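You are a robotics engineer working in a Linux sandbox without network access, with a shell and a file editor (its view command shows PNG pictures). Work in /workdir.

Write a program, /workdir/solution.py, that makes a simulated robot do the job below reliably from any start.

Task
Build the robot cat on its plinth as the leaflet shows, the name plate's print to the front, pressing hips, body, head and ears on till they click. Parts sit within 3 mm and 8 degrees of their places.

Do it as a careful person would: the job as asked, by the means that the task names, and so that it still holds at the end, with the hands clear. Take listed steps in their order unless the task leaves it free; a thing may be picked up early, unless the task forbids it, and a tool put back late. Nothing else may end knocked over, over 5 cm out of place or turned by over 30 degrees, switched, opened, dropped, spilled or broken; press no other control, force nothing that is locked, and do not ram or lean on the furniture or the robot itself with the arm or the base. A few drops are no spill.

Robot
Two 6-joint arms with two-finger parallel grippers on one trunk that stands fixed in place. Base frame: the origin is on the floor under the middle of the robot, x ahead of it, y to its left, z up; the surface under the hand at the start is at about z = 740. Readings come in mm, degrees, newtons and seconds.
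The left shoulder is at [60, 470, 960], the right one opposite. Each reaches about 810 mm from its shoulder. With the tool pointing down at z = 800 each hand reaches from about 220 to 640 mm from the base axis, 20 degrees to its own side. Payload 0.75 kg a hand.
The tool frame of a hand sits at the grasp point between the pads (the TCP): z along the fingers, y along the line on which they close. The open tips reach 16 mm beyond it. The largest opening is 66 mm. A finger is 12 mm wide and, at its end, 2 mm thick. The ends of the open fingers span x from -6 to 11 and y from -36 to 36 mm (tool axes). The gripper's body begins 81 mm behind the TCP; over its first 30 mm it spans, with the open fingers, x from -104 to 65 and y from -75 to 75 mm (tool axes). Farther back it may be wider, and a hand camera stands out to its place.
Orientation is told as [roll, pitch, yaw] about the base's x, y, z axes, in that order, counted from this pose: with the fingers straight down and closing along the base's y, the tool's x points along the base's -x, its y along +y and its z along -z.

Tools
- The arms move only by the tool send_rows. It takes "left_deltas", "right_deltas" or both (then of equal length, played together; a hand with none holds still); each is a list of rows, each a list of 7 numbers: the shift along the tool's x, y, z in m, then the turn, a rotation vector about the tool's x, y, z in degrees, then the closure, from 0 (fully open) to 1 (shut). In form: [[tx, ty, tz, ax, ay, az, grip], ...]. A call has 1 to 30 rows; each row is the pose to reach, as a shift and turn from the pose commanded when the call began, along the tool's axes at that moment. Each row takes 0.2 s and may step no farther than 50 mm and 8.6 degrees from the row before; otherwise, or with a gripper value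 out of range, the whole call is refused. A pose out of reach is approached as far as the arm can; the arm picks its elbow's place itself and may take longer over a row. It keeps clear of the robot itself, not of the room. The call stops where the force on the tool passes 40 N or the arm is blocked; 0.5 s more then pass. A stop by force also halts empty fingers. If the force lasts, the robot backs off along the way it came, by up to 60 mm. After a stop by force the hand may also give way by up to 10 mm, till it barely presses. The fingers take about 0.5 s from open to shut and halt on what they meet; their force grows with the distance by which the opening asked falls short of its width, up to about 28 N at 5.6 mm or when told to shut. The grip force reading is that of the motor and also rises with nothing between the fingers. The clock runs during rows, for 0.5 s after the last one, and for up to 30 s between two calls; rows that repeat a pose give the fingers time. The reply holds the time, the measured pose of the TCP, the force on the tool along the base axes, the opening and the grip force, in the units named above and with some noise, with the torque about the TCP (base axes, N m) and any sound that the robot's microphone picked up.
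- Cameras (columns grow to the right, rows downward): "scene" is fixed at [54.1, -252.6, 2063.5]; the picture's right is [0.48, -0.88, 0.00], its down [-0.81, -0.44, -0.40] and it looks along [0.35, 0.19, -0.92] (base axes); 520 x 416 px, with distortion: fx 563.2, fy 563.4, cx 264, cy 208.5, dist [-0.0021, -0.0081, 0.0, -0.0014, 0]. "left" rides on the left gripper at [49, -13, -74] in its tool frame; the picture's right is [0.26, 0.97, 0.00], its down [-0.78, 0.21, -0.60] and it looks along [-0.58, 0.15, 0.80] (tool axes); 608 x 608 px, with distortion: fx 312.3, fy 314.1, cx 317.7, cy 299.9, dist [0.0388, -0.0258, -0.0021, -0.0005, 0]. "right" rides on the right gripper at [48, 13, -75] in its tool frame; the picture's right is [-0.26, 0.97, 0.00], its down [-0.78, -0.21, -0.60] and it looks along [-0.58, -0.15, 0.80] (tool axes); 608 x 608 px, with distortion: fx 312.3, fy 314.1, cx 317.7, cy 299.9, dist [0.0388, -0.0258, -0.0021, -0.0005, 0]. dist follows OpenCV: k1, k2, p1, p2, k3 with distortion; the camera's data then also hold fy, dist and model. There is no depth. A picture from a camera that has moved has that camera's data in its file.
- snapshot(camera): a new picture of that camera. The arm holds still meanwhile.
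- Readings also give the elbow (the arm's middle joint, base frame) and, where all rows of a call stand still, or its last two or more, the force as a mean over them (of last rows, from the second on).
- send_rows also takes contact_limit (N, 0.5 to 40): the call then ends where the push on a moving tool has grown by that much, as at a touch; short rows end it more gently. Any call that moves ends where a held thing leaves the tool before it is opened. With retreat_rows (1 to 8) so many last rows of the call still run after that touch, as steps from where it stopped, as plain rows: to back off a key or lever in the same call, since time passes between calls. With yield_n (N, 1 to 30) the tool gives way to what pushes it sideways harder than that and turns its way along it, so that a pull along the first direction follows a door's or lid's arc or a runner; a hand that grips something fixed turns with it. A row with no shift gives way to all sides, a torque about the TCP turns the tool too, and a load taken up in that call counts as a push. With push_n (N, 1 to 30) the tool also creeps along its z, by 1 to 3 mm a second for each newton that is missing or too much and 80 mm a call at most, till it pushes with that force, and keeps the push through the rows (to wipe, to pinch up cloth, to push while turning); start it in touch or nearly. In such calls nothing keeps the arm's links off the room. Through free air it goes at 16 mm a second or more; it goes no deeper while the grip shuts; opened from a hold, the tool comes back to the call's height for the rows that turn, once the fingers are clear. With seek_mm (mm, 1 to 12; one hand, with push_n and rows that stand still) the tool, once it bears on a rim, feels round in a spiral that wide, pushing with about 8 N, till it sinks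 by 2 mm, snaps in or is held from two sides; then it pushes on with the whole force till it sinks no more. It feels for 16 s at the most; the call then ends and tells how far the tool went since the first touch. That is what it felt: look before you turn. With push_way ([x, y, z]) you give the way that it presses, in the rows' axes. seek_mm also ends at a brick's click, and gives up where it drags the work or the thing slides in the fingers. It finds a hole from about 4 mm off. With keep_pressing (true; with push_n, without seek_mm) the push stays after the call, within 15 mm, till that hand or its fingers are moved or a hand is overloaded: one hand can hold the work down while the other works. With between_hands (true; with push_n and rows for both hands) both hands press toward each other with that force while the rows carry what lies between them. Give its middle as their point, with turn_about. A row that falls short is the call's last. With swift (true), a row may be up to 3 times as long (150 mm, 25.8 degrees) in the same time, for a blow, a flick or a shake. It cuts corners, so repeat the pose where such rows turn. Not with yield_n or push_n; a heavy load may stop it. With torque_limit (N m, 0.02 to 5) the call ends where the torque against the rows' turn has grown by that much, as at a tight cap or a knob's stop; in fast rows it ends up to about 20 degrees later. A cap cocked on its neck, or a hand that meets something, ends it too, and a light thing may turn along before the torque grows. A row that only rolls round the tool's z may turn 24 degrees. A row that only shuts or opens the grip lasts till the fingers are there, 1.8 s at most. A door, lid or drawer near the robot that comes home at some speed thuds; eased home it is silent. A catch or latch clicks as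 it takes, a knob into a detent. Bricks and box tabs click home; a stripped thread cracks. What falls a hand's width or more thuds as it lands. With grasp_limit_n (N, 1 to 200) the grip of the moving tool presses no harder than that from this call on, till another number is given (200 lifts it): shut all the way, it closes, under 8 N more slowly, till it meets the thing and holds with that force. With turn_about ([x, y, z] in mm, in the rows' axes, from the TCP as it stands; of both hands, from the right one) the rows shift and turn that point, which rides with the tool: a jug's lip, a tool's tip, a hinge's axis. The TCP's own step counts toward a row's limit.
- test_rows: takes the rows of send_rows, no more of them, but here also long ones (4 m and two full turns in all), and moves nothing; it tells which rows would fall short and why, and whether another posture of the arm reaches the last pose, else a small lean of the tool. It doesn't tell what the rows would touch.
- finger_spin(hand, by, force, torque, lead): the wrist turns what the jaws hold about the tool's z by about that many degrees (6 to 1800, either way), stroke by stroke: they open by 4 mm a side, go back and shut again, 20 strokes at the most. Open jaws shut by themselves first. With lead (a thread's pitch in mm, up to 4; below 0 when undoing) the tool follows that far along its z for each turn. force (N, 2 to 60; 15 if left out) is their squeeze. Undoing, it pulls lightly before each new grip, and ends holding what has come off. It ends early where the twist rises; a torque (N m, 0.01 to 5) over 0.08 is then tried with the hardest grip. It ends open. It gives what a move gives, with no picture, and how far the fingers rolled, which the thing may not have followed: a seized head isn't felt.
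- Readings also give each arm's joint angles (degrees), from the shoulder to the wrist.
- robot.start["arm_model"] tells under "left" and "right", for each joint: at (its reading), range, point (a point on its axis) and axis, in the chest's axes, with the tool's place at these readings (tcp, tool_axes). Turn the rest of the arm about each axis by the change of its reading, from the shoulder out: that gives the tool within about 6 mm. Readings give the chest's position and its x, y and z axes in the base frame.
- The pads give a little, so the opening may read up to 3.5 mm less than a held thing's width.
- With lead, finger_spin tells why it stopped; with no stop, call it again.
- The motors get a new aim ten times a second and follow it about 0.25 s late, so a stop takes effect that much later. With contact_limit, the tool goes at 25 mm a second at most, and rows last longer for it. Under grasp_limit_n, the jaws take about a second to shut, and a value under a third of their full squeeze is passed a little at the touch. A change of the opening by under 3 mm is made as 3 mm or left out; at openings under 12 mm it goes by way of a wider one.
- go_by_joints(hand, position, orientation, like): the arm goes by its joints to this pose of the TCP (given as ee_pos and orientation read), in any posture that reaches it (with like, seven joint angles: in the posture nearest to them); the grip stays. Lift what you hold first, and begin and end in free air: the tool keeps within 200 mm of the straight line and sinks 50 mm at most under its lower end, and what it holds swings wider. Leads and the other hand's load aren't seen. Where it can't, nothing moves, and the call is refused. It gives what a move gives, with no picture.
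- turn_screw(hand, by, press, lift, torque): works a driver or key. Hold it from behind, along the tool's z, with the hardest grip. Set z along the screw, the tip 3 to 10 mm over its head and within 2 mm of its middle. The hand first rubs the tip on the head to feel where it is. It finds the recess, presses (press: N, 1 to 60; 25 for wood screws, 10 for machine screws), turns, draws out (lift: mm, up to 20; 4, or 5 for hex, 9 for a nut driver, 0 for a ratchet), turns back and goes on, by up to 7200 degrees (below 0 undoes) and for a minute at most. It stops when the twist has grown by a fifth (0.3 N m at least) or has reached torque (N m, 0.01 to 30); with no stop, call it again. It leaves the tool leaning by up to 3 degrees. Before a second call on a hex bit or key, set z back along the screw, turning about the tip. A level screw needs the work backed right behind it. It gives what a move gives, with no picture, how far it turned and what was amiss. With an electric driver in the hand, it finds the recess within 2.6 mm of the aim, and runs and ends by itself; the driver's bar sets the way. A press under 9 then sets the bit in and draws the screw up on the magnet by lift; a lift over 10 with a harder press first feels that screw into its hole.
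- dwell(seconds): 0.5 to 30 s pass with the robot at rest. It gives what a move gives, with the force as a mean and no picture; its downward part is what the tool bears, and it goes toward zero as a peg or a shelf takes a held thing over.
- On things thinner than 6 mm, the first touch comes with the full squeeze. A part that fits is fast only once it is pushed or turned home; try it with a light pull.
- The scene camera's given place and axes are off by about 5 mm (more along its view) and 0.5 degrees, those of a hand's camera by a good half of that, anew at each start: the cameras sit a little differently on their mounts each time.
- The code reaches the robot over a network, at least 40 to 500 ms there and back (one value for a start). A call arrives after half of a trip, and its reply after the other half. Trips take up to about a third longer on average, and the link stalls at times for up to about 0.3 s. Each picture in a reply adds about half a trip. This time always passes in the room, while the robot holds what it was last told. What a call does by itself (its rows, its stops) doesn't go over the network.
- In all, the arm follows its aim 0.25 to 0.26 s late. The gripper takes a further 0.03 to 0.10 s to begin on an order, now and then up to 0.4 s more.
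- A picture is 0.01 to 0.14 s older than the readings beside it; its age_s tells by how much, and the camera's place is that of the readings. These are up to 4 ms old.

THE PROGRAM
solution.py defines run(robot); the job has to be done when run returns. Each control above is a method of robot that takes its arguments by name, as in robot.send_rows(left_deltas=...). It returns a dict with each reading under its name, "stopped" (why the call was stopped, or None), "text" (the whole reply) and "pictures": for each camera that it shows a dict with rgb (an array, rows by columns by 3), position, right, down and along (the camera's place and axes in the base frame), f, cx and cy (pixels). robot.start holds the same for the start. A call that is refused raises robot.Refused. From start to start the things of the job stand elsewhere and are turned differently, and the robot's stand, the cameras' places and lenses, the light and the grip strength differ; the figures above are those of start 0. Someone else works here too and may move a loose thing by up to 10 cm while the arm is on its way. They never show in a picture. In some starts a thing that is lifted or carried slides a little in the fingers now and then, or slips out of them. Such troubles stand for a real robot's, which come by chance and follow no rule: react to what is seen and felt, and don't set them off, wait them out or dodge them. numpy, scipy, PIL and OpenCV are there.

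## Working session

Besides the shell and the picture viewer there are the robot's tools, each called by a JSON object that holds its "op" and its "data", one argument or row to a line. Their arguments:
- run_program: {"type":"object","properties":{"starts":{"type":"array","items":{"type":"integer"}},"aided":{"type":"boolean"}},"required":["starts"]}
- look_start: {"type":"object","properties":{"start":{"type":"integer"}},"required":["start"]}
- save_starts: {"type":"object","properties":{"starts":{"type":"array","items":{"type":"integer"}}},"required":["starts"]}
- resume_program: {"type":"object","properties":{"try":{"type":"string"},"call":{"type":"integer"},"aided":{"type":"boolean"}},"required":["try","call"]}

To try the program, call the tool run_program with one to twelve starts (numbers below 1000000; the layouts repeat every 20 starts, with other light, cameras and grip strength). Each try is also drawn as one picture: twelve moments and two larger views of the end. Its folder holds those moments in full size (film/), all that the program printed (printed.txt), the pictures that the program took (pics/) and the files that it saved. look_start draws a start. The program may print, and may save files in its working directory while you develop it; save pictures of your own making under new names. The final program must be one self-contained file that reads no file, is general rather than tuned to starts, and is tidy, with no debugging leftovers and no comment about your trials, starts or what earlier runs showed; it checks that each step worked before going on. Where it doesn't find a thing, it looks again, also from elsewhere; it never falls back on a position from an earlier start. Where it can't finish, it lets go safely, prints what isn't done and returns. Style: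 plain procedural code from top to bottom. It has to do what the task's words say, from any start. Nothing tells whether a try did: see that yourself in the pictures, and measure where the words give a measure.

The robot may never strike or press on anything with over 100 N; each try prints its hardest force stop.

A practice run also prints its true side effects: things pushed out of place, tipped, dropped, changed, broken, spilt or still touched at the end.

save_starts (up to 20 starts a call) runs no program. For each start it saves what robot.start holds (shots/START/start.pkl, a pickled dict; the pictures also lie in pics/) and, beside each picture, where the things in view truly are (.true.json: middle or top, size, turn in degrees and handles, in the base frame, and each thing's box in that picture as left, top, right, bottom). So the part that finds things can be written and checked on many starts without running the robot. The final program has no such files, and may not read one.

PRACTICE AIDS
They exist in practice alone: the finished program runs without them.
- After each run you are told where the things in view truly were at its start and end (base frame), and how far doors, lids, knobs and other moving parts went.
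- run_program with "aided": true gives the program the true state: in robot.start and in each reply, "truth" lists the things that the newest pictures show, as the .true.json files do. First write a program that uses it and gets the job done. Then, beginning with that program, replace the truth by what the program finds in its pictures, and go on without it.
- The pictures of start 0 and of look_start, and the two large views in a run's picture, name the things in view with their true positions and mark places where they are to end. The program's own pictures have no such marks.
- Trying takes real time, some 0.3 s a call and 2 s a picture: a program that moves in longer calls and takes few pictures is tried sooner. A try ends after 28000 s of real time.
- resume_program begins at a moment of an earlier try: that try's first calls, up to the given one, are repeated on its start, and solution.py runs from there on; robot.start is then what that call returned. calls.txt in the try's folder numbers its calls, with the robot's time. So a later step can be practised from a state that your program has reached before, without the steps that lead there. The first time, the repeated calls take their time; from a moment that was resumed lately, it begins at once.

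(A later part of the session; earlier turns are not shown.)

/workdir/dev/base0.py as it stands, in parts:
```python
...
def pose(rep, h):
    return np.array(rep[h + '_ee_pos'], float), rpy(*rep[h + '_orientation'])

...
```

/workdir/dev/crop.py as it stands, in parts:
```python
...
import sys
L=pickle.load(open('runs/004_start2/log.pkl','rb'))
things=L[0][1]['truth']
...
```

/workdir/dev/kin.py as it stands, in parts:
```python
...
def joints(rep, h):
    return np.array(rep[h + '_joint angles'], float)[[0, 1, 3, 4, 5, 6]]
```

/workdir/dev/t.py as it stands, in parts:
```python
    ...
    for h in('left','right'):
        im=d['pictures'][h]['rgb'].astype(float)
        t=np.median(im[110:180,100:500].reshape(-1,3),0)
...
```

View /workdir/view/a.png

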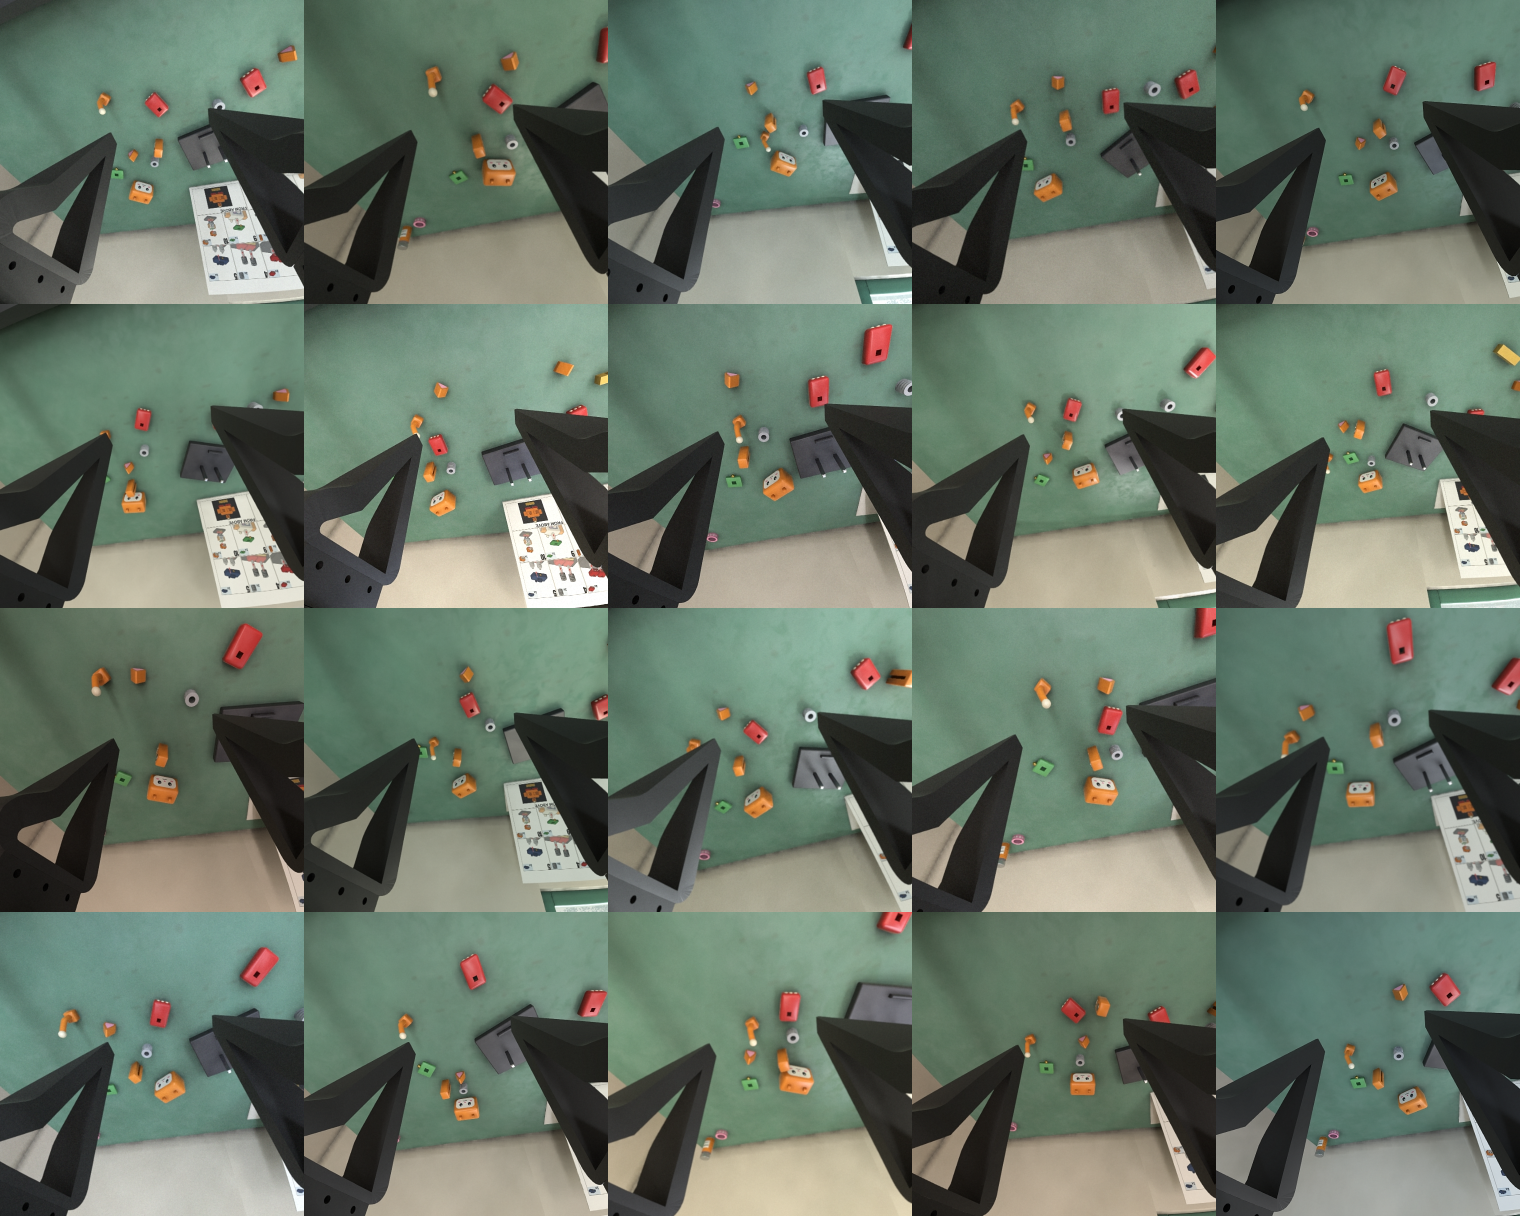

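```bash
cd /workdir; mkdir -p src; cat > src/a_head.py <<'E'
"""Builds the robot cat on its plinth with two arms.

Lengths are in mm, angles in degrees, poses are 4 x 4 matrices in the base frame.
A part's own frame sits in the middle of its underside: x to the right as seen
from the front, y to the back, z up.
"""
import itertools

import cv2
import numpy as np
from scipy.optimize import least_squares
from scipy.spatial import ConvexHull

TABLE = 740.0
UP = np.array([0.0, 0.0, 1.0])


# ---------------------------------------------------------------- poses

def shift(x, y, z):
    T = np.eye(4)
    T[:3, 3] = x, y, z
    return T


def turn(axis, degrees):
    c, s = np.cos(np.radians(degrees)), np.sin(np.radians(degrees))
    i, j = (axis + 1) % 3, (axis + 2) % 3
    T = np.eye(4)
    T[i, i] = T[j, j] = c
    T[i, j], T[j, i] = -s, s
    return T


def frame(x, y, z, origin):
    T = np.eye(4)
    T[:3] = np.array([x, y, z, origin]).T
    return T


def inverse(T):
    V = np.eye(4)
    V[:3, :3] = T[:3, :3].T
    V[:3, 3] = -T[:3, 3] @ T[:3, :3]
    return V


def apply(T, points):
    return np.asarray(points, float) @ T[:3, :3].T + T[:3, 3]


def unit(v):
    return v / (np.linalg.norm(v, axis=-1, keepdims=True) + 1e-12)


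def motion(step, pivot):
    """The shift step[:3] with the rotation vector step[3:] about a pivot."""
    T = np.eye(4)
    T[:3, :3] = cv2.Rodrigues(np.radians(np.asarray(step[3:], float)))[0]
    T[:3, 3] = pivot - T[:3, :3] @ pivot + step[:3]
    return T


def step_to(A, B):
    """Shift and rotation vector that take pose A to pose B."""
    R = B[:3, :3] @ A[:3, :3].T
    return np.r_[B[:3, 3] - A[:3, 3], np.degrees(cv2.Rodrigues(R)[0].ravel())]


def wrap(degrees):
    return (degrees + 180.0) % 360.0 - 180.0


def heading(v):
    return np.degrees(np.arctan2(v[1], v[0]))


E
cat > src/c_solids.py <<'E'
# ---------------------------------------------------------------- solid models

PRINT, RED, ORANGE, BRASS, GREEN, BLUE, WHITE, GREY, DARK, STEEL = range(10)
SIGNS = np.array(list(itertools.product((-1.0, 1.0), repeat=3)))
WAYS = unit(np.array([w for w in itertools.product((-1.0, 0.0, 1.0), repeat=3) if any(w)]))


def block(x, y, z, width, depth, height, radius=0.0):
    """Corner points of a block with rounded edges whose underside's middle is x, y, z."""
    a, b = (g.ravel() for g in np.meshgrid(*[np.radians([0, 22.5, 45, 67.5, 90])] * 2))
    corner = np.c_[np.cos(a) * np.cos(b), np.sin(a) * np.cos(b), np.sin(b)][:21 if radius else 1]
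    corner = (corner - 1) * radius + np.array([width, depth, height]) / 2
    return (SIGNS[:, None] * corner).reshape(-1, 3) + [x, y, z + height / 2]


def ball(x, y, z, radius):
    return block(x, y, z - radius, 2 * radius, 2 * radius, 2 * radius, radius - 0.01)


def peg(x, y, z, width, depth, height, bevel, lead):
    """A square peg that narrows by bevel a side over its last lead."""
    return np.vstack([block(x, y, z, width, depth, height - lead),
                      block(x, y, z + 1, width - 2 * bevel, depth - 2 * bevel, height - 1)])


def loop(axis, middle, first, second, radius=0.0):
    """Points round a rounded rectangle that lies across an axis."""
    points = []
    for quarter, (u, v) in enumerate(((1, 1), (-1, 1), (-1, -1), (1, -1))):
        for a in np.radians(90 * quarter + np.linspace(0, 90, 7 if radius else 1)):
            flat = [u * (first / 2 - radius) + radius * np.cos(a), v * (second / 2 - radius) + radius * np.sin(a)]
            points.append(np.insert(flat, axis, 0.0) + middle)
    return np.array(points)


def circle(axis, middle, diameter):
    return loop(axis, middle, diameter, diameter, diameter / 2)


def make_model(solids, marks=()):
    """Edges and faces of convex solids (colour, points), and of lines on them (normal, points)."""
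    edges, bodies, points = [], [], []
    for owner, (colour, cloud) in enumerate(solids):
        hull, first = ConvexHull(cloud), sum(map(len, points))
        normals = hull.equations[:, :3]
        i, k = np.nonzero(hull.neighbors > np.arange(len(normals))[:, None])
        j = hull.neighbors[i, k]
        fold = (normals[i] * normals[j]).sum(1)
        ends = [hull.simplices[i, (k + n) % 3] + first for n in (1, 2)]
        edges.append(np.c_[ends[0], ends[1], normals[i], normals[j], fold < 0.9,
                           np.tile([colour, owner], (len(i), 1))][fold < 0.99999])
        planes = np.unique(hull.equations.round(4), axis=0)
        if len(planes) > 30:
            planes = np.c_[WAYS, -(cloud @ WAYS.T).max(0)]
        middle = (cloud.min(0) + cloud.max(0)) / 2
        bodies.append(dict(colour=colour, points=cloud[hull.vertices], planes=planes, middle=middle,
                           radius=np.linalg.norm(cloud - middle, axis=1).max()))
        points.append(cloud)
    for normal, line in marks:
        ends = np.arange(len(line)) + sum(map(len, points))
        edges.append(np.c_[ends, np.roll(ends, 1), np.tile([*normal, *normal, 1, PRINT, -1], (len(line), 1))])
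        points.append(line)
    edges = np.vstack(edges)
    return dict(points=np.vstack(points), solids=bodies, ends=edges[:, :2].astype(int), one=edges[:, 2:5],
                other=edges[:, 5:8], sharp=edges[:, 8] > 0, colour=edges[:, 9].astype(int),
                owner=edges[:, 10].astype(int))


E
cat > src/e_vision.py <<'E'
# ---------------------------------------------------------------- fitting models to pictures

# Direction of each colour in the plane of log(R / G) and log(B / G), its spread and its least strength.
HUES = {RED: (-2, 20, 0.2), ORANGE: (-55, 17, 0.18), BRASS: (-77, 13, 0.2),
        GREEN: (-138, 16, 0.4), BLUE: (110, 24, 0.14)}
CONTRAST = np.array([[0.33, 0.34, 0.33], [1.1, -1.1, 0.0], [-0.4, -0.4, 0.8]], np.float32)


def likeness(rgb, colour):
    """How well pixels match a colour, from 0 to 1."""
    if colour in (PRINT, STEEL):
        return np.ones(rgb.shape[:-1], np.float32)
    g = rgb[..., 1] + 8
    a, b = np.log((rgb[..., 0] + 8) / g), np.log((rgb[..., 2] + 8) / g)
    if colour in HUES:
        hue, spread, least = HUES[colour]
        off = np.abs(wrap(np.degrees(np.arctan2(b, a)) - hue))
        return np.clip((spread - off) / 8 + 0.5, 0, 1) * np.clip((np.hypot(a, b) - least) / 0.12 + 0.5, 0, 1)
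    plain = np.clip((0.17 - np.hypot(a - 0.01, b - (-0.03 if colour == WHITE else 0.04))) / 0.08 + 0.5, 0, 1)
    low, high = {WHITE: (75, 400), GREY: (55, 400), DARK: (-50, 190)}[colour]
    return plain * np.clip(np.minimum(g - low, high - g) / 30 + 0.5, 0, 1)


def project(view, points):
    """Pixels of points that are given in the camera's frame."""
    z = np.maximum(points[..., 2], 1.0)
    x, y = points[..., 0] / z, points[..., 1] / z
    k1, k2, p1, p2 = view["dist"][:4]
    r = np.minimum(x * x + y * y, 2.0)
    grow = 1 + k1 * r + k2 * r * r + 2 * p1 * np.clip(y, -2, 2) + 2 * p2 * np.clip(x, -2, 2)
    return np.stack([(x * grow + p2 * r) * view["f"] + view["cx"], (y * grow + p1 * r) * view["fy"] + view["cy"]], -1)


def in_picture(view, pixels, border):
    size = np.array(view["image"].shape[1::-1])
    return ((pixels > border) & (pixels < size - 1 - border)).all(-1)


def edge_points(model, eye, spacing):
    """Points along the outline and the creases of a model as an eye in its frame sees them."""
    a, b = model["points"][model["ends"].T]
    front, back = (((eye - a) * model[side]).sum(1) for side in ("one", "other"))
    rim = (front > 0) != (back > 0)
    away = np.linalg.norm((a + b) / 2 - eye, axis=1)
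    shown = rim | (model["sharp"] & (np.minimum(front, back) > 0.12 * away))
    length = np.linalg.norm(np.cross(b - a, a - eye), axis=1) / away ** 2 * shown
    total = np.cumsum(length)
    at = np.arange(spacing / 2, total[-1], spacing)
    k = np.searchsorted(total, at)
    points = b[k] + (a[k] - b[k]) * ((total[k] - at) / length[k])[:, None]
    out = unit(np.cross(b[k] - a[k], points - eye))
    out *= np.where((out * (model["one"][k] + model["other"][k])).sum(1) < 0, -1.0, 1.0)[:, None]
    return dict(points=points, out=out, colour=np.where(rim[k], model["colour"][k], PRINT),
                owner=model["owner"][k], edge=k)


def crossings(model, eye, points, grow):
    """For each solid of a model: the sight lines that meet it, and at what share of their length."""
    rays = points - eye
    ways = unit(rays)
    for owner, solid in enumerate(model["solids"]):
        to = solid["middle"] - eye
        near = np.nonzero(to @ to - (ways @ to) ** 2 < (solid["radius"] + max(grow, 0)) ** 2)[0]
        if len(near):
            planes = solid["planes"]
            rate = rays[near] @ planes[:, :3].T + 1e-9
            share = (grow - planes[:, 3] - planes[:, :3] @ eye) / rate
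            enter = np.where(rate < 0, share, 0.0).max(1)
            met = enter < np.where(rate > 0, share, np.inf).min(1)
            yield owner, near[met], enter[met]


def visible_edges(view, camera, items, poses, spacing):
    """The edge points of the measured items that no item hides."""
    eye, found = camera[:3, 3], []
    for number, (item, T) in enumerate(zip(items, poses)):
        if item["weight"] and item.get("only", view["name"]) == view["name"]:
            e = edge_points(item["model"], apply(inverse(T), eye), spacing / view["f"])
            found.append(dict(e, points=apply(T, e["points"]), out=e["out"] @ T[:3, :3].T,
                              item=np.full(len(e["owner"]), number)))
    e = {key: np.concatenate([f[key] for f in found]) for key in found[0]}
    seen = apply(inverse(camera), e["points"])
    keep = (seen[:, 2] > 15) & in_picture(view, project(view, seen), 4)
    e = {key: value[keep] for key, value in e.items()}
    keep, e["backed"] = np.ones(len(e["item"]), bool), np.zeros(len(e["item"]), bool)
    for number, (item, T) in enumerate(zip(items, poses)):
        V = inverse(T)
        grow = item.get("grow", -0.3)
        for owner, met, share in crossings(item["model"], apply(V, eye), apply(V, e["points"]), grow):
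            foreign = (e["item"][met] != number) | (e["owner"][met] != owner)
            keep[met[foreign & (share < 1)]] = False
            e["backed"][met[foreign & (e["colour"][met] == item["model"]["solids"][owner]["colour"])]] = True
    return {key: value[keep] for key, value in e.items()}


def find_edges(view, camera, e, reach):
    """Adds to edge points where the picture has edges across them, and how good those are."""
    V = inverse(camera)
    seen = apply(V, e["points"])
    pixels = project(view, seen)
    slope = np.stack([project(view, seen + 0.1 * V[:3, k]) - pixels for k in range(3)], -1) / 0.1
    along = unit(np.einsum("nij,nj->ni", slope, np.cross(e["out"], e["points"] - camera[:3, 3])))
    across = along[:, ::-1] * [1, -1]
    across *= np.sign(np.einsum("ni,nij,nj->n", across, slope, e["out"]) + 1e-9)[:, None]
    steps = np.arange(-reach - 3, reach + 4)
    line = pixels[:, None] + steps[:, None] * across[:, None]
    rgb = sum(cv2.remap(view["image"], (line + side * along[:, None]).astype(np.float32), None, cv2.INTER_LINEAR,
                        borderMode=cv2.BORDER_REPLICATE) for side in (-1.5, 0, 1.5)) / 3
    change = np.linalg.norm((rgb[:, 3:-1] - rgb[:, 1:-3]) @ CONTRAST.T, axis=2)
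    before, here, after = change[:, :-2], change[:, 1:-1], change[:, 2:]
    strength = (here / (0.07 * rgb[:, 3:-3].mean(2) + 4)) ** 2
    good = np.where((here > before) & (here >= after), strength / (1 + strength), 0.0)
    for colour in set(e["colour"]) - {PRINT, STEEL}:
        k = e["colour"] == colour
        like = likeness(rgb[k], colour)
        good[k] *= (0.25 + 0.75 * like[:, :-6]) * (1 - 0.75 * like[:, 6:] * ~e["backed"][k, None])
    good[(e["colour"] == PRINT) | (e["colour"] == STEEL) | e["backed"]] *= 0.6
    where = steps[3:-3] + np.clip((after - before) / np.maximum(4 * here - 2 * before - 2 * after, 1e-3), -0.5, 0.5)
    best = np.argsort(-good, axis=1)[:, :5]
    e.update(pixels=pixels, across=across, pull=np.einsum("ni,nij->nj", across, slope),
             where=np.take_along_axis(where, best, 1), good=np.take_along_axis(good, best, 1))


def freedom(pivot, spread):
    """A rigid motion about a pivot; spread holds the usual size of its shifts and turns."""
    spread = np.asarray(spread, float)
    return dict(pivot=np.array(pivot, float), basis=np.diag(spread) if spread.ndim == 1 else spread)


def moved(thing, freedoms, x):
    T = thing["pose"]
    for k in thing["free"]:
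        T = motion(freedoms[k]["basis"] @ x[6 * k:6 * k + 6], freedoms[k]["pivot"]) @ T
    return T


def measure(views, items, freedoms, x, reach, spacing):
    """Edge findings in all views, with the pixels they move by for each unknown."""
    poses, found = [moved(item, freedoms, x) for item in items], []
    for number, view in enumerate(views):
        camera = moved(view, freedoms, x)
        e = visible_edges(view, camera, items, poses, spacing)
        if len(e["item"]):
            find_edges(view, camera, e, reach)
            rates = []
            for k, free in enumerate(freedoms):
                share = np.array([(k in item["free"]) - (k in view["free"]) for item in items])[e["item"]]
                lever = e["points"] - free["pivot"] - (free["basis"] @ x[6 * k:6 * k + 6])[:3]
                rates.append(np.c_[e["pull"], np.radians(np.cross(lever, e["pull"]))] @ free["basis"] * share[:, None])
            found.append(dict(e, rate=np.hstack(rates), view=np.full(len(e["item"]), number),
                              weight=np.array([item["weight"] for item in items])[e["item"]] * spacing / 12))
    return {key: np.concatenate([f[key] for f in found]) for key in found[0]} if found else None


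def best_start(e, x, reach):
    """Among many likely changes of the unknowns, the one that puts the most points near edges."""
    bins = np.arange(-reach - 4, reach + 5)
    near = (e["good"][:, :, None] * np.exp(-(e["where"][:, :, None] - bins) ** 2 / 10)).max(1) * e["weight"][:, None]
    draws = np.random.default_rng(0).normal(size=(3, 300, len(x)))
    draws[:, 0] = 0
    best = np.zeros(len(x))
    for size, draw in zip((0.9, 0.5, 0.25), draws):
        tries = best + size * draw
        at = np.clip(e["rate"] @ tries.T - bins[0] + 0.5, 0, len(bins) - 1).astype(int)
        best = tries[np.argmax(np.take_along_axis(near, at, 1).sum(0) - 0.1 * ((x + tries) ** 2).sum(1))]
    return best


def fit(views, items, freedoms, reach=12):
    """Moves items and cameras within their freedoms till the models' edges lie on those in the views.

    An item or view has a pose and the numbers of the freedoms that move it. Items of weight 0 only hide others.
    """
    x = np.zeros(6 * len(freedoms))
    sure = np.eye(len(x))
    count, support = np.zeros((2, len(views), len(items)))
    rounds = [(reach, 6.0, (3.0, 2.5, 2.0, 2.0)), (7, 4.0, (2.5, 2.0, 1.5, 1.2)), (4, 3.0, (1.2, 1.0, 0.8, 0.8))]
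    for number, (width, spacing, blurs) in enumerate(rounds if reach > 7 else rounds[1:]):
        e = measure(views, items, freedoms, x, width, spacing)
        if e is None:
            break
        change = best_start(e, x, width) if width > 7 else np.zeros(len(x))
        for blur in blurs:
            miss = e["where"] - (e["rate"] @ change)[:, None]
            vote = e["good"] * np.exp(-miss ** 2 / (2 * blur ** 2))
            trust = e["weight"] / (vote.sum(1) + 0.12) / (0.6 * blur) ** 2
            sure = (e["rate"].T * (trust * vote.sum(1))) @ e["rate"] + np.eye(len(x))
            change += np.linalg.solve(sure, e["rate"].T @ (trust * (vote * miss).sum(1)) - x - change)
        x = x + change
        hit = ((np.abs(e["where"] - (e["rate"] @ change)[:, None]) < 1.3) * e["good"]).max(1) > 0.15
        count[:], support[:] = 0, 0
        np.add.at(count, (e["view"], e["item"]), 1)
        np.add.at(support, (e["view"], e["item"]), hit)
    return dict(poses=[moved(item, freedoms, x) for item in items], x=x, sure=sure, count=count, support=support,
                cameras=[moved(view, freedoms, x) for view in views])


E
cat > dev/geo.py <<'E'
# parametric geometry for calibration
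from types import SimpleNamespace as NS
FRONT=(0,-1,0)
GEO={
'plinth':(dict(h=16,r=2.5,px=20,py=8,pw=8,top=83,bev=1.5,lead=3,ry=-48,rw=40,rd=7,rh=9,w=150,d=128),lambda p:([(DARK,block(0,0,0,p.w,p.d,p.h,p.r))]+[(STEEL,peg(s*p.px,p.py,p.h,p.pw,p.pw,p.top-p.h,p.bev,p.lead)) for s in(-1,1)]+[(DARK,peg(0,p.ry,p.h,p.rw,p.rd,p.rh,p.bev,p.lead))],[])),
'plate':(dict(w=56,d=16,h=18),lambda p:([(BRASS,block(0,0,0,p.w,p.d,p.h))],[])),
'boot':(dict(w=36,d=50,h=22,r=4,hy=9,hw=9,tx=10,tz=7,tr=4,ty=-23),lambda p:([(RED,block(0,0,0,p.w,p.d,p.h,p.r))]+[(WHITE,ball(s*p.tx,p.ty,p.tz,p.tr)) for s in(-1,0,1)],[(UP,loop(2,[0,p.hy,p.h],p.hw,p.hw))])),
'leg':(dict(w=24.5,h=26,b=12),lambda p:([(GREY,np.vstack([circle(2,[0,0,z],p.w) for z in(0,p.h)]))],[(UP,circle(2,[0,0,p.h],p.b))])),
'hips':(dict(w=78,d=44,h=22,r=3,tw=24,td=12,top=36,bev=2,lead=3,bw=20,by=50,bh=6,br=1.5,py=39,pw=7,pt=17,pb=1.5,bz=11,bd=12),lambda p:([(BLUE,block(0,0,0,p.w,p.d,p.h,p.r)),(BLUE,peg(0,0,p.h,p.tw,p.td,p.top-p.h,p.bev,p.lead)),(BLUE,block(0,(p.by+15)/2,0,p.bw,p.by-15,p.bh,p.br)),(BLUE,peg(0,p.py,p.bh,p.pw,p.pw,p.pt-p.bh,p.pb,p.lead)),(STEEL,np.vstack([circle(1,[0,-p.d/2-y,p.bz],p.bd) for y in(0,1.5)]))],[])),
'tail':(dict(w=22,d=22,h=18,r=3,sd=12,kz=32,ey=11,ez=62,br=7),lambda p:([(ORANGE,block(0,0,0,p.w,p.d,p.h,p.r)),(ORANGE,np.vstack([circle(2,[0,0,z],p.sd) for z in(p.h-1,p.kz)])),(ORANGE,np.vstack([circle(2,m,p.sd) for m in([0,0,p.kz],[0,p.ey,p.ez])])),(WHITE,ball(0,p.ey,p.ez,p.br))],[])),
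'body':(dict(w=70,d=48,h=62,r=4,nw=12,top=86,bev=2,lead=3,rx=41,rt=3,rw=12,r0=20,r1=52,pw=50,ph=42,pz=31,pr=6,dx=-9,dz=35,dd=22),lambda p:([(WHITE,block(0,0,0,p.w,p.d,p.h,p.r)),(WHITE,peg(0,0,p.h,p.nw,p.nw,p.top-p.h,p.bev,p.lead))]+[(WHITE,peg(s*(p.rx-p.rt/2),0,p.r0,p.rt,p.rw,p.r1-p.r0,1,3)) for s in(-1,1)],[(FRONT,loop(1,[0,-p.d/2,p.pz],p.pw,p.ph,p.pr)),(FRONT,circle(1,[p.dx,-p.d/2,p.dz],p.dd))])),
'arm':(dict(w=21,d=28,h=56,r=3,sw=5.5,sh=44,dz=42,dd=17,dt=1),lambda p:([(ORANGE,block(0,0,0,p.w,p.d,p.h,p.r)),(STEEL,np.vstack([circle(0,[p.w/2+x,0,p.dz],p.dd) for x in(0,p.dt)]))],[((-1,0,0),loop(0,[-p.w/2,0,p.sh/2],p.sw,p.sh))])),
'collar':(dict(w=44,d=40,h=10,r=3,hw=13,by=-23.5,bz=5,br=4.5),lambda p:([(GREEN,block(0,0,0,p.w,p.d,p.h,p.r)),(STEEL,ball(0,p.by,p.bz,p.br))],[(UP,loop(2,[0,0,p.h],p.hw,p.hw))])),
'head':(dict(w=76,d=52,h=54,r=6,px=21,pw=8,top=63,bev=1.5,lead=3,fw=62,fh=40,fz=25,fr=12,ex=14,ez=30,ed=10),lambda p:([(ORANGE,block(0,0,0,p.w,p.d,p.h,p.r))]+[(ORANGE,peg(s*p.px,0,p.h,p.pw,p.pw,p.top-p.h,p.bev,p.lead)) for s in(-1,1)],[(FRONT,loop(1,[0,-p.d/2,p.fz],p.fw,p.fh,p.fr))]+[(FRONT,circle(1,[s*p.ex,-p.d/2,p.ez],p.ed)) for s in(-1,1)])),
'ear':(dict(w=26,d=18,h=34,k=10,t=3,pw=18,p0=3,p1=10,p2=27),lambda p:([(ORANGE,np.vstack([block(0,0,0,p.w,p.d,p.k),block(0,0,1,p.t,p.d,p.h-1)]))],[(FRONT,np.array([[x,-p.d/2,z] for x,z in((-p.pw/2,p.p0),(p.pw/2,p.p0),(p.pw/2,p.p1),(0,p.p2),(-p.pw/2,p.p1))]))])),
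}
def geo_points(n,par):
    s,m=GEO[n][1](NS(**par)); return np.vstack([x[1] for x in s+m])
def geo_model(n,par): return make_model(*GEO[n][1](NS(**par)))
def finger_model():
    def sec(z,x0,x1,y0,y1): return [[x,y,z] for x in(x0,x1) for y in(y0,y1)]
    a=sec(16,-3.5,8.5,0,2);b=sec(-35,-16,20,2,19);c=sec(-50,-23,28,6,25);d=sec(-62,-23,22,7,27);e=sec(-85,-18,20,7,27)
    return make_model([(DARK,np.array(a+b,float)),(DARK,np.array(b+c+d,float)),(DARK,np.array(d+e,float))])
KIND={'weighted plinth':'plinth','robot boot':'boot','ribbed leg':'leg','robot arm':'arm','cat tail':'tail','bell collar':'collar','name plate':'plate','hip block':'hips','robot body':'body','cat head':'head','cat ear':'ear'}
def true_pose(t,M):
    P=M[KIND[t['name']]]['points'];c=(P.min(0)+P.max(0))/2
    return shift(t['centre'][0],t['centre'][1],t['foot_top_z'][0])@turn(2,t['yaw'])@shift(-c[0],-c[1],0)
def mkview(c,name):
    v={k:c[k] for k in('f','fy','cx','cy','dist')}
    v.update(name=name,image=cv2.GaussianBlur(c['rgb'].astype(np.float32),(0,0),0.6),pose=frame(c['right'],c['down'],c['along'],c['position']),free=[0])
    U,_,W=np.linalg.svd(v['pose'][:3,:3]);v['pose'][:3,:3]=U@W
    return v
def overlay(view,camera,items,poses,zoom=None,size=600,pad=15):
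    e=visible_edges(view,camera,items,poses,2.5)
    px=project(view,apply(inverse(camera),e['points']))
    H,W=view['image'].shape[:2]
    lo,span=np.zeros(2),max(H,W)
    if zoom is not None and np.isin(e['item'],zoom).any():
        q=px[np.isin(e['item'],zoom)];span=(q.max(0)-q.min(0)).max()+2*pad;lo=(q.max(0)+q.min(0))/2-span/2
    s=size/span
    im=cv2.warpAffine(np.clip(view['image'],0,255).astype(np.uint8)[:,:,::-1].copy(),np.array([[s,0,-lo[0]*s],[0,s,-lo[1]*s]]),(size,size),flags=cv2.INTER_CUBIC)
    for p,c in zip((px-lo)*s,e['colour']): cv2.circle(im,(int(p[0]*8),int(p[1]*8)),8,(255,255,0) if c else (255,0,255),-1,cv2.LINE_AA,3)
    return im if view['name']=='scene' else im[::-1,::-1].copy()
def sheet(ims,fn,n=5):
    ims=list(ims)+[ims[0]*0]*(-len(ims)%n)
    cv2.imwrite(fn,np.vstack([np.hstack(ims[i:i+n]) for i in range(0,len(ims),n)]))
E
cat > dev/cal0.py <<'E'
for f in('src/a_head.py','src/c_solids.py','src/e_vision.py','dev/geo.py'): exec(open(f).read())
import pickle,time
np.set_printoptions(precision=2,suppress=True,linewidth=200)
M={n:geo_model(n,g[0]) for n,g in GEO.items()};F=finger_model()
def tool(r,h):
    o=r[h+'_orientation'];return shift(*r[h+'_ee_pos'])@turn(2,o[2])@turn(1,o[1])@turn(0,o[0])@turn(1,180)
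D=[];ims=[]
for run in('004_start2','005_start0','005_start6','005_start13'):
  L=pickle.load(open(f'runs/{run}/log.pkl','rb'))
  things=[t for t in L[0][1]['truth'] if t['name'] in KIND]
  for tag,r,cmd in L:
    if 'time_s' in r: last=r
    if not(tag.startswith('v ') or tag=='fric'): continue
    h=list(r['pictures'])[0];v=mkview(r['pictures'][h],h);T=tool(last,h)
    items=[dict(model=M[KIND[t['name']]],pose=true_pose(t,M),free=[],weight=1,kind=KIND[t['name']]) for t in things]
    fing=[dict(model=F,pose=T@np.diag([1,s,1,1.])@shift(0,33,0),free=[0],weight=0,grow=5) for s in(-1,1)]
    t0=time.time()
    # coarse: rotation search on colour maps
    e=visible_edges(v,v['pose'],items+fing,[i['pose'] for i in items+fing],5)
    cs=[c for c in set(e['colour'])-{PRINT,STEEL}]
    maps=np.zeros((10,608,608),np.float32)
    for c in cs: maps[c]=cv2.GaussianBlur(likeness(v['image'],c),(0,0),3)
    d=np.linalg.norm(e['points']-v['pose'][:3,3],axis=1)[:,None]
    best=(-1e9,)
    for a in np.arange(-9,9.1,1):
        for b in np.arange(-9,9.1,1):
            C=v['pose']@turn(0,a)@turn(1,b);sc=0
            for s in(-1,1):
                px=np.clip(project(v,apply(inverse(C),e['points']+s*e['out']*d*0.016)),0,607).astype(int)
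                sc-=s*maps[e['colour'],px[:,1],px[:,0]].sum()
            if sc>best[0]: best=(sc,C,a,b)
    given=v['pose'];G=best[1]@inverse(given);v['pose']=best[1]
    for f in fing: f['pose']=G@f['pose']
    piv=np.median(e['points'],0)
    for k in range(2):
        res=fit([v],items+fing,[freedom(piv,[5,5,5,2,2,2])],20)
        v['pose']=res['cameras'][0]
        for f,P in zip(fing,res['poses'][-2:]): f['pose']=P
    if tag!='fric' or len(D)%9==0:
        print(len(D),tag,step_to(given,v['pose']),int(res['count'].sum()),round(res['support'].sum()/res['count'].sum(),2))
        ims.append(overlay(v,v['pose'],items+fing,res['poses'],size=240));cv2.putText(ims[-1],str(len(D)),(3,14),0,0.5,(0,255,255),1)
    v['image']=r['pictures'][h]['rgb']
    D.append(dict(run=run,tag=tag,view=v,given=given,tool=T,q=last[h+'_joint angles'],cmd=cmd[h],force=last[h+'_contact_force'],items=[(i['kind'],i['pose']) for i in items],hand=h,ok=res['support'].sum()/res['count'].sum()))
pickle.dump(D,open('dev/cal.pkl','wb'));sheet(ims,'view/a.png',8)
E
time python3 dev/cal0.py
```

```text
0 v right plinth 0 85 [-3.72  6.41 -2.89 -1.53 -1.69  0.74] 576 0.71
1 v right plinth 0 40 [-0.5   9.11 -3.01 -2.68 -2.11  1.61] 684 0.54
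2 v right plinth 90 45 [-1.54  7.77 -5.58 -3.1  -2.03  0.38] 434 0.7
3 v right boot 0 85 [-9.11  6.96  1.06 -0.03 -5.5   2.24] 213 0.65
4 v right boot 0 40 [-3.77  7.01  3.39 -2.61 -0.26  3.74] 721 0.6
5 v right boot 90 45 [-1.5   8.38 -4.33 -1.75 -1.26  2.6 ] 280 0.69
6 v right boot -90 45 [-4.39  5.1   0.26 -1.31 -2.28  2.41] 386 0.76
7 v right boot 180 50 [-6.35  9.13 -0.17 -3.34 -3.32  1.42] 157 0.83
8 v right leg 0 85 [-6.46  9.12 -1.55 -2.41 -1.91  2.31] 568 0.72
9 v right leg 0 40 [ 2.59  6.   -3.85 -0.2  -0.37  3.27] 759 0.46
10 v right leg 90 45 [-0.62  7.16 -0.54 -3.65 -1.55  0.81] 871 0.66
11 v right leg -90 45 [-5.7   8.45  0.46 -1.65 -1.86  2.61] 439 0.8
12 v right arm 0 85 [-1.69  2.44 -0.7   2.37 -3.02  1.58] 196 0.56
13 v right arm 0 40 [ 0.85 10.81  2.02 -1.2  -1.17  3.42] 1170 0.62
14 v right arm 90 45 [-4.75  7.71 -1.73 -2.55 -0.66  2.49] 462 0.74
15 v right arm -90 45 [-2.85  6.97  0.14 -1.84 -1.92  2.46] 539 0.72
16 v right arm 180 50 [-2.35  7.35 -3.2  -2.68 -1.1   0.67] 248 0.75
17 v right tail 0 85 [-7.38  7.09 -3.88 -2.86 -1.35  1.94] 440 0.68
18 v right tail 0 40 [-6.93  5.09 -8.37 -2.09 -0.43  2.19] 580 0.67
19 v right tail 90 45 [-5.42  8.16 -6.28 -3.59  0.1   1.24] 420 0.63
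20 v right tail -90 45 [-1.71  3.53  1.35 -1.77 -2.46  2.95] 374 0.65
21 v right tail 180 50 [-4.4   9.28  3.48 -2.01 -2.66  1.27] 537 0.8
22 v right collar 0 85 [-4.04  4.74 -3.43 -4.17 -1.88  1.57] 199 0.98
23 v right collar 0 40 [-2.02  9.09 -0.49 -2.62 -0.97  2.31] 179 0.86
24 v right collar 90 45 [ 0.04  5.3  -1.43 -2.81  0.13  2.13] 890 0.7
25 v right collar -90 45 [-4.15  5.89 -1.08 -3.3  -1.41  1.81] 185 0.98
26 v right collar 180 50 [-4.86  5.44 -0.38 -2.56 -1.27  1.52] 256 0.86
27 v right head 0 85 [-3.35 10.15  3.65 -2.42 -2.01  1.35] 551 0.76
28 v right head 0 40 [-4.38  5.24  3.58 -1.58 -1.59  2.55] 398 0.75
29 v right head 90 45 [-1.24  4.16 -0.94 -2.59 -1.1   1.64] 550 0.76
30 v right ear 0 85 [-1.65 10.41 -0.96 -1.33 -0.22  3.37] 99 0.95
31 v right ear 0 40 [-0.61  6.04  1.23 -1.04 -0.84  3.84] 611 0.84
32 v right ear 90 45 [-0.32  4.53 -1.77 -2.19 -0.53  2.82] 280 0.92
33 v right ear -90 45 [-2.14  7.69  0.19 -1.75 -1.41  2.75] 187 0.93
34 v right ear 180 50 [-3.25  6.63 -0.7  -2.34 -2.19  2.67] 145 0.97
35 v left plate 0 85 [-3.64 -2.29  0.53  3.12 -1.12 -4.  ] 700 0.4
36 v left plate 0 40 [-6.44 -8.05 19.43 -0.15  4.81 -6.73] 567 0.43
37 v left plate 90 45 [ -3.43 -12.45   4.34  -0.37  -1.96  -4.81] 258 0.72
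38 v left plate -90 45 [-0.63  1.63  0.26  3.59 -2.4  -5.22] 247 0.83
39 v left plate 180 50 [  1.84 -11.59   0.96   2.62  -4.07  -4.93] 217 0.94
40 v left hip 0 85 [  0.35 -16.31   8.27   4.62  -2.85  -4.15] 911 0.67
41 v left hip 0 40 [-11.3   -6.94   1.04   4.09  -2.13  -5.06] 380 0.73
42 v left hip -90 45 [ 0.59 -0.71 -0.47  3.92 -3.03 -3.03] 921 0.66
43 v left body 0 85 [ -3.6  -18.57   6.58   4.54  -1.93  -4.47] 268 0.71
44 v left body 0 40 [-4.01  1.53 -1.33 -0.37 -4.66 -5.54] 395 0.39
45 v left body -90 45 [-12.48 -14.18  -0.29   5.34  -1.2   -4.1 ] 264 0.83
46 v left arm 0 85 [  2.9  -11.33   1.95   1.18   2.28  -1.6 ] 327 0.35
47 v left arm 90 45 [ 1.38 -7.21  0.12  3.62 -2.77 -3.77] 589 0.74
48 v left arm -90 45 [-5.13 -8.26 12.16 -1.84 -0.42 -5.22] 561 0.54
49 v left arm 180 50 [ 0.87 -6.48  4.17  2.79 -1.6  -5.39] 791 0.55
54 fric [-2.02  1.78  2.23 -2.52  1.63 -0.1 ] 789 0.54
63 fric [-5.23  4.74 -1.33 -2.99  0.61 -0.3 ] 519 0.57
72 fric [ 2.18  1.56  7.53 -2.11  1.72  1.7 ] 525 0.6
81 fric [-0.76 -6.93 -2.58 -0.21 -0.35  2.16] 507 0.58
90 fric [ 7.41 11.23  2.76  0.67  1.92 -0.56] 687 0.68
99 fric [ 8.04 11.89  2.62  0.61  1.26 -0.3 ] 722 0.56
real	0m16.501s
user	0m21.198s
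sys	0m0.612s
```

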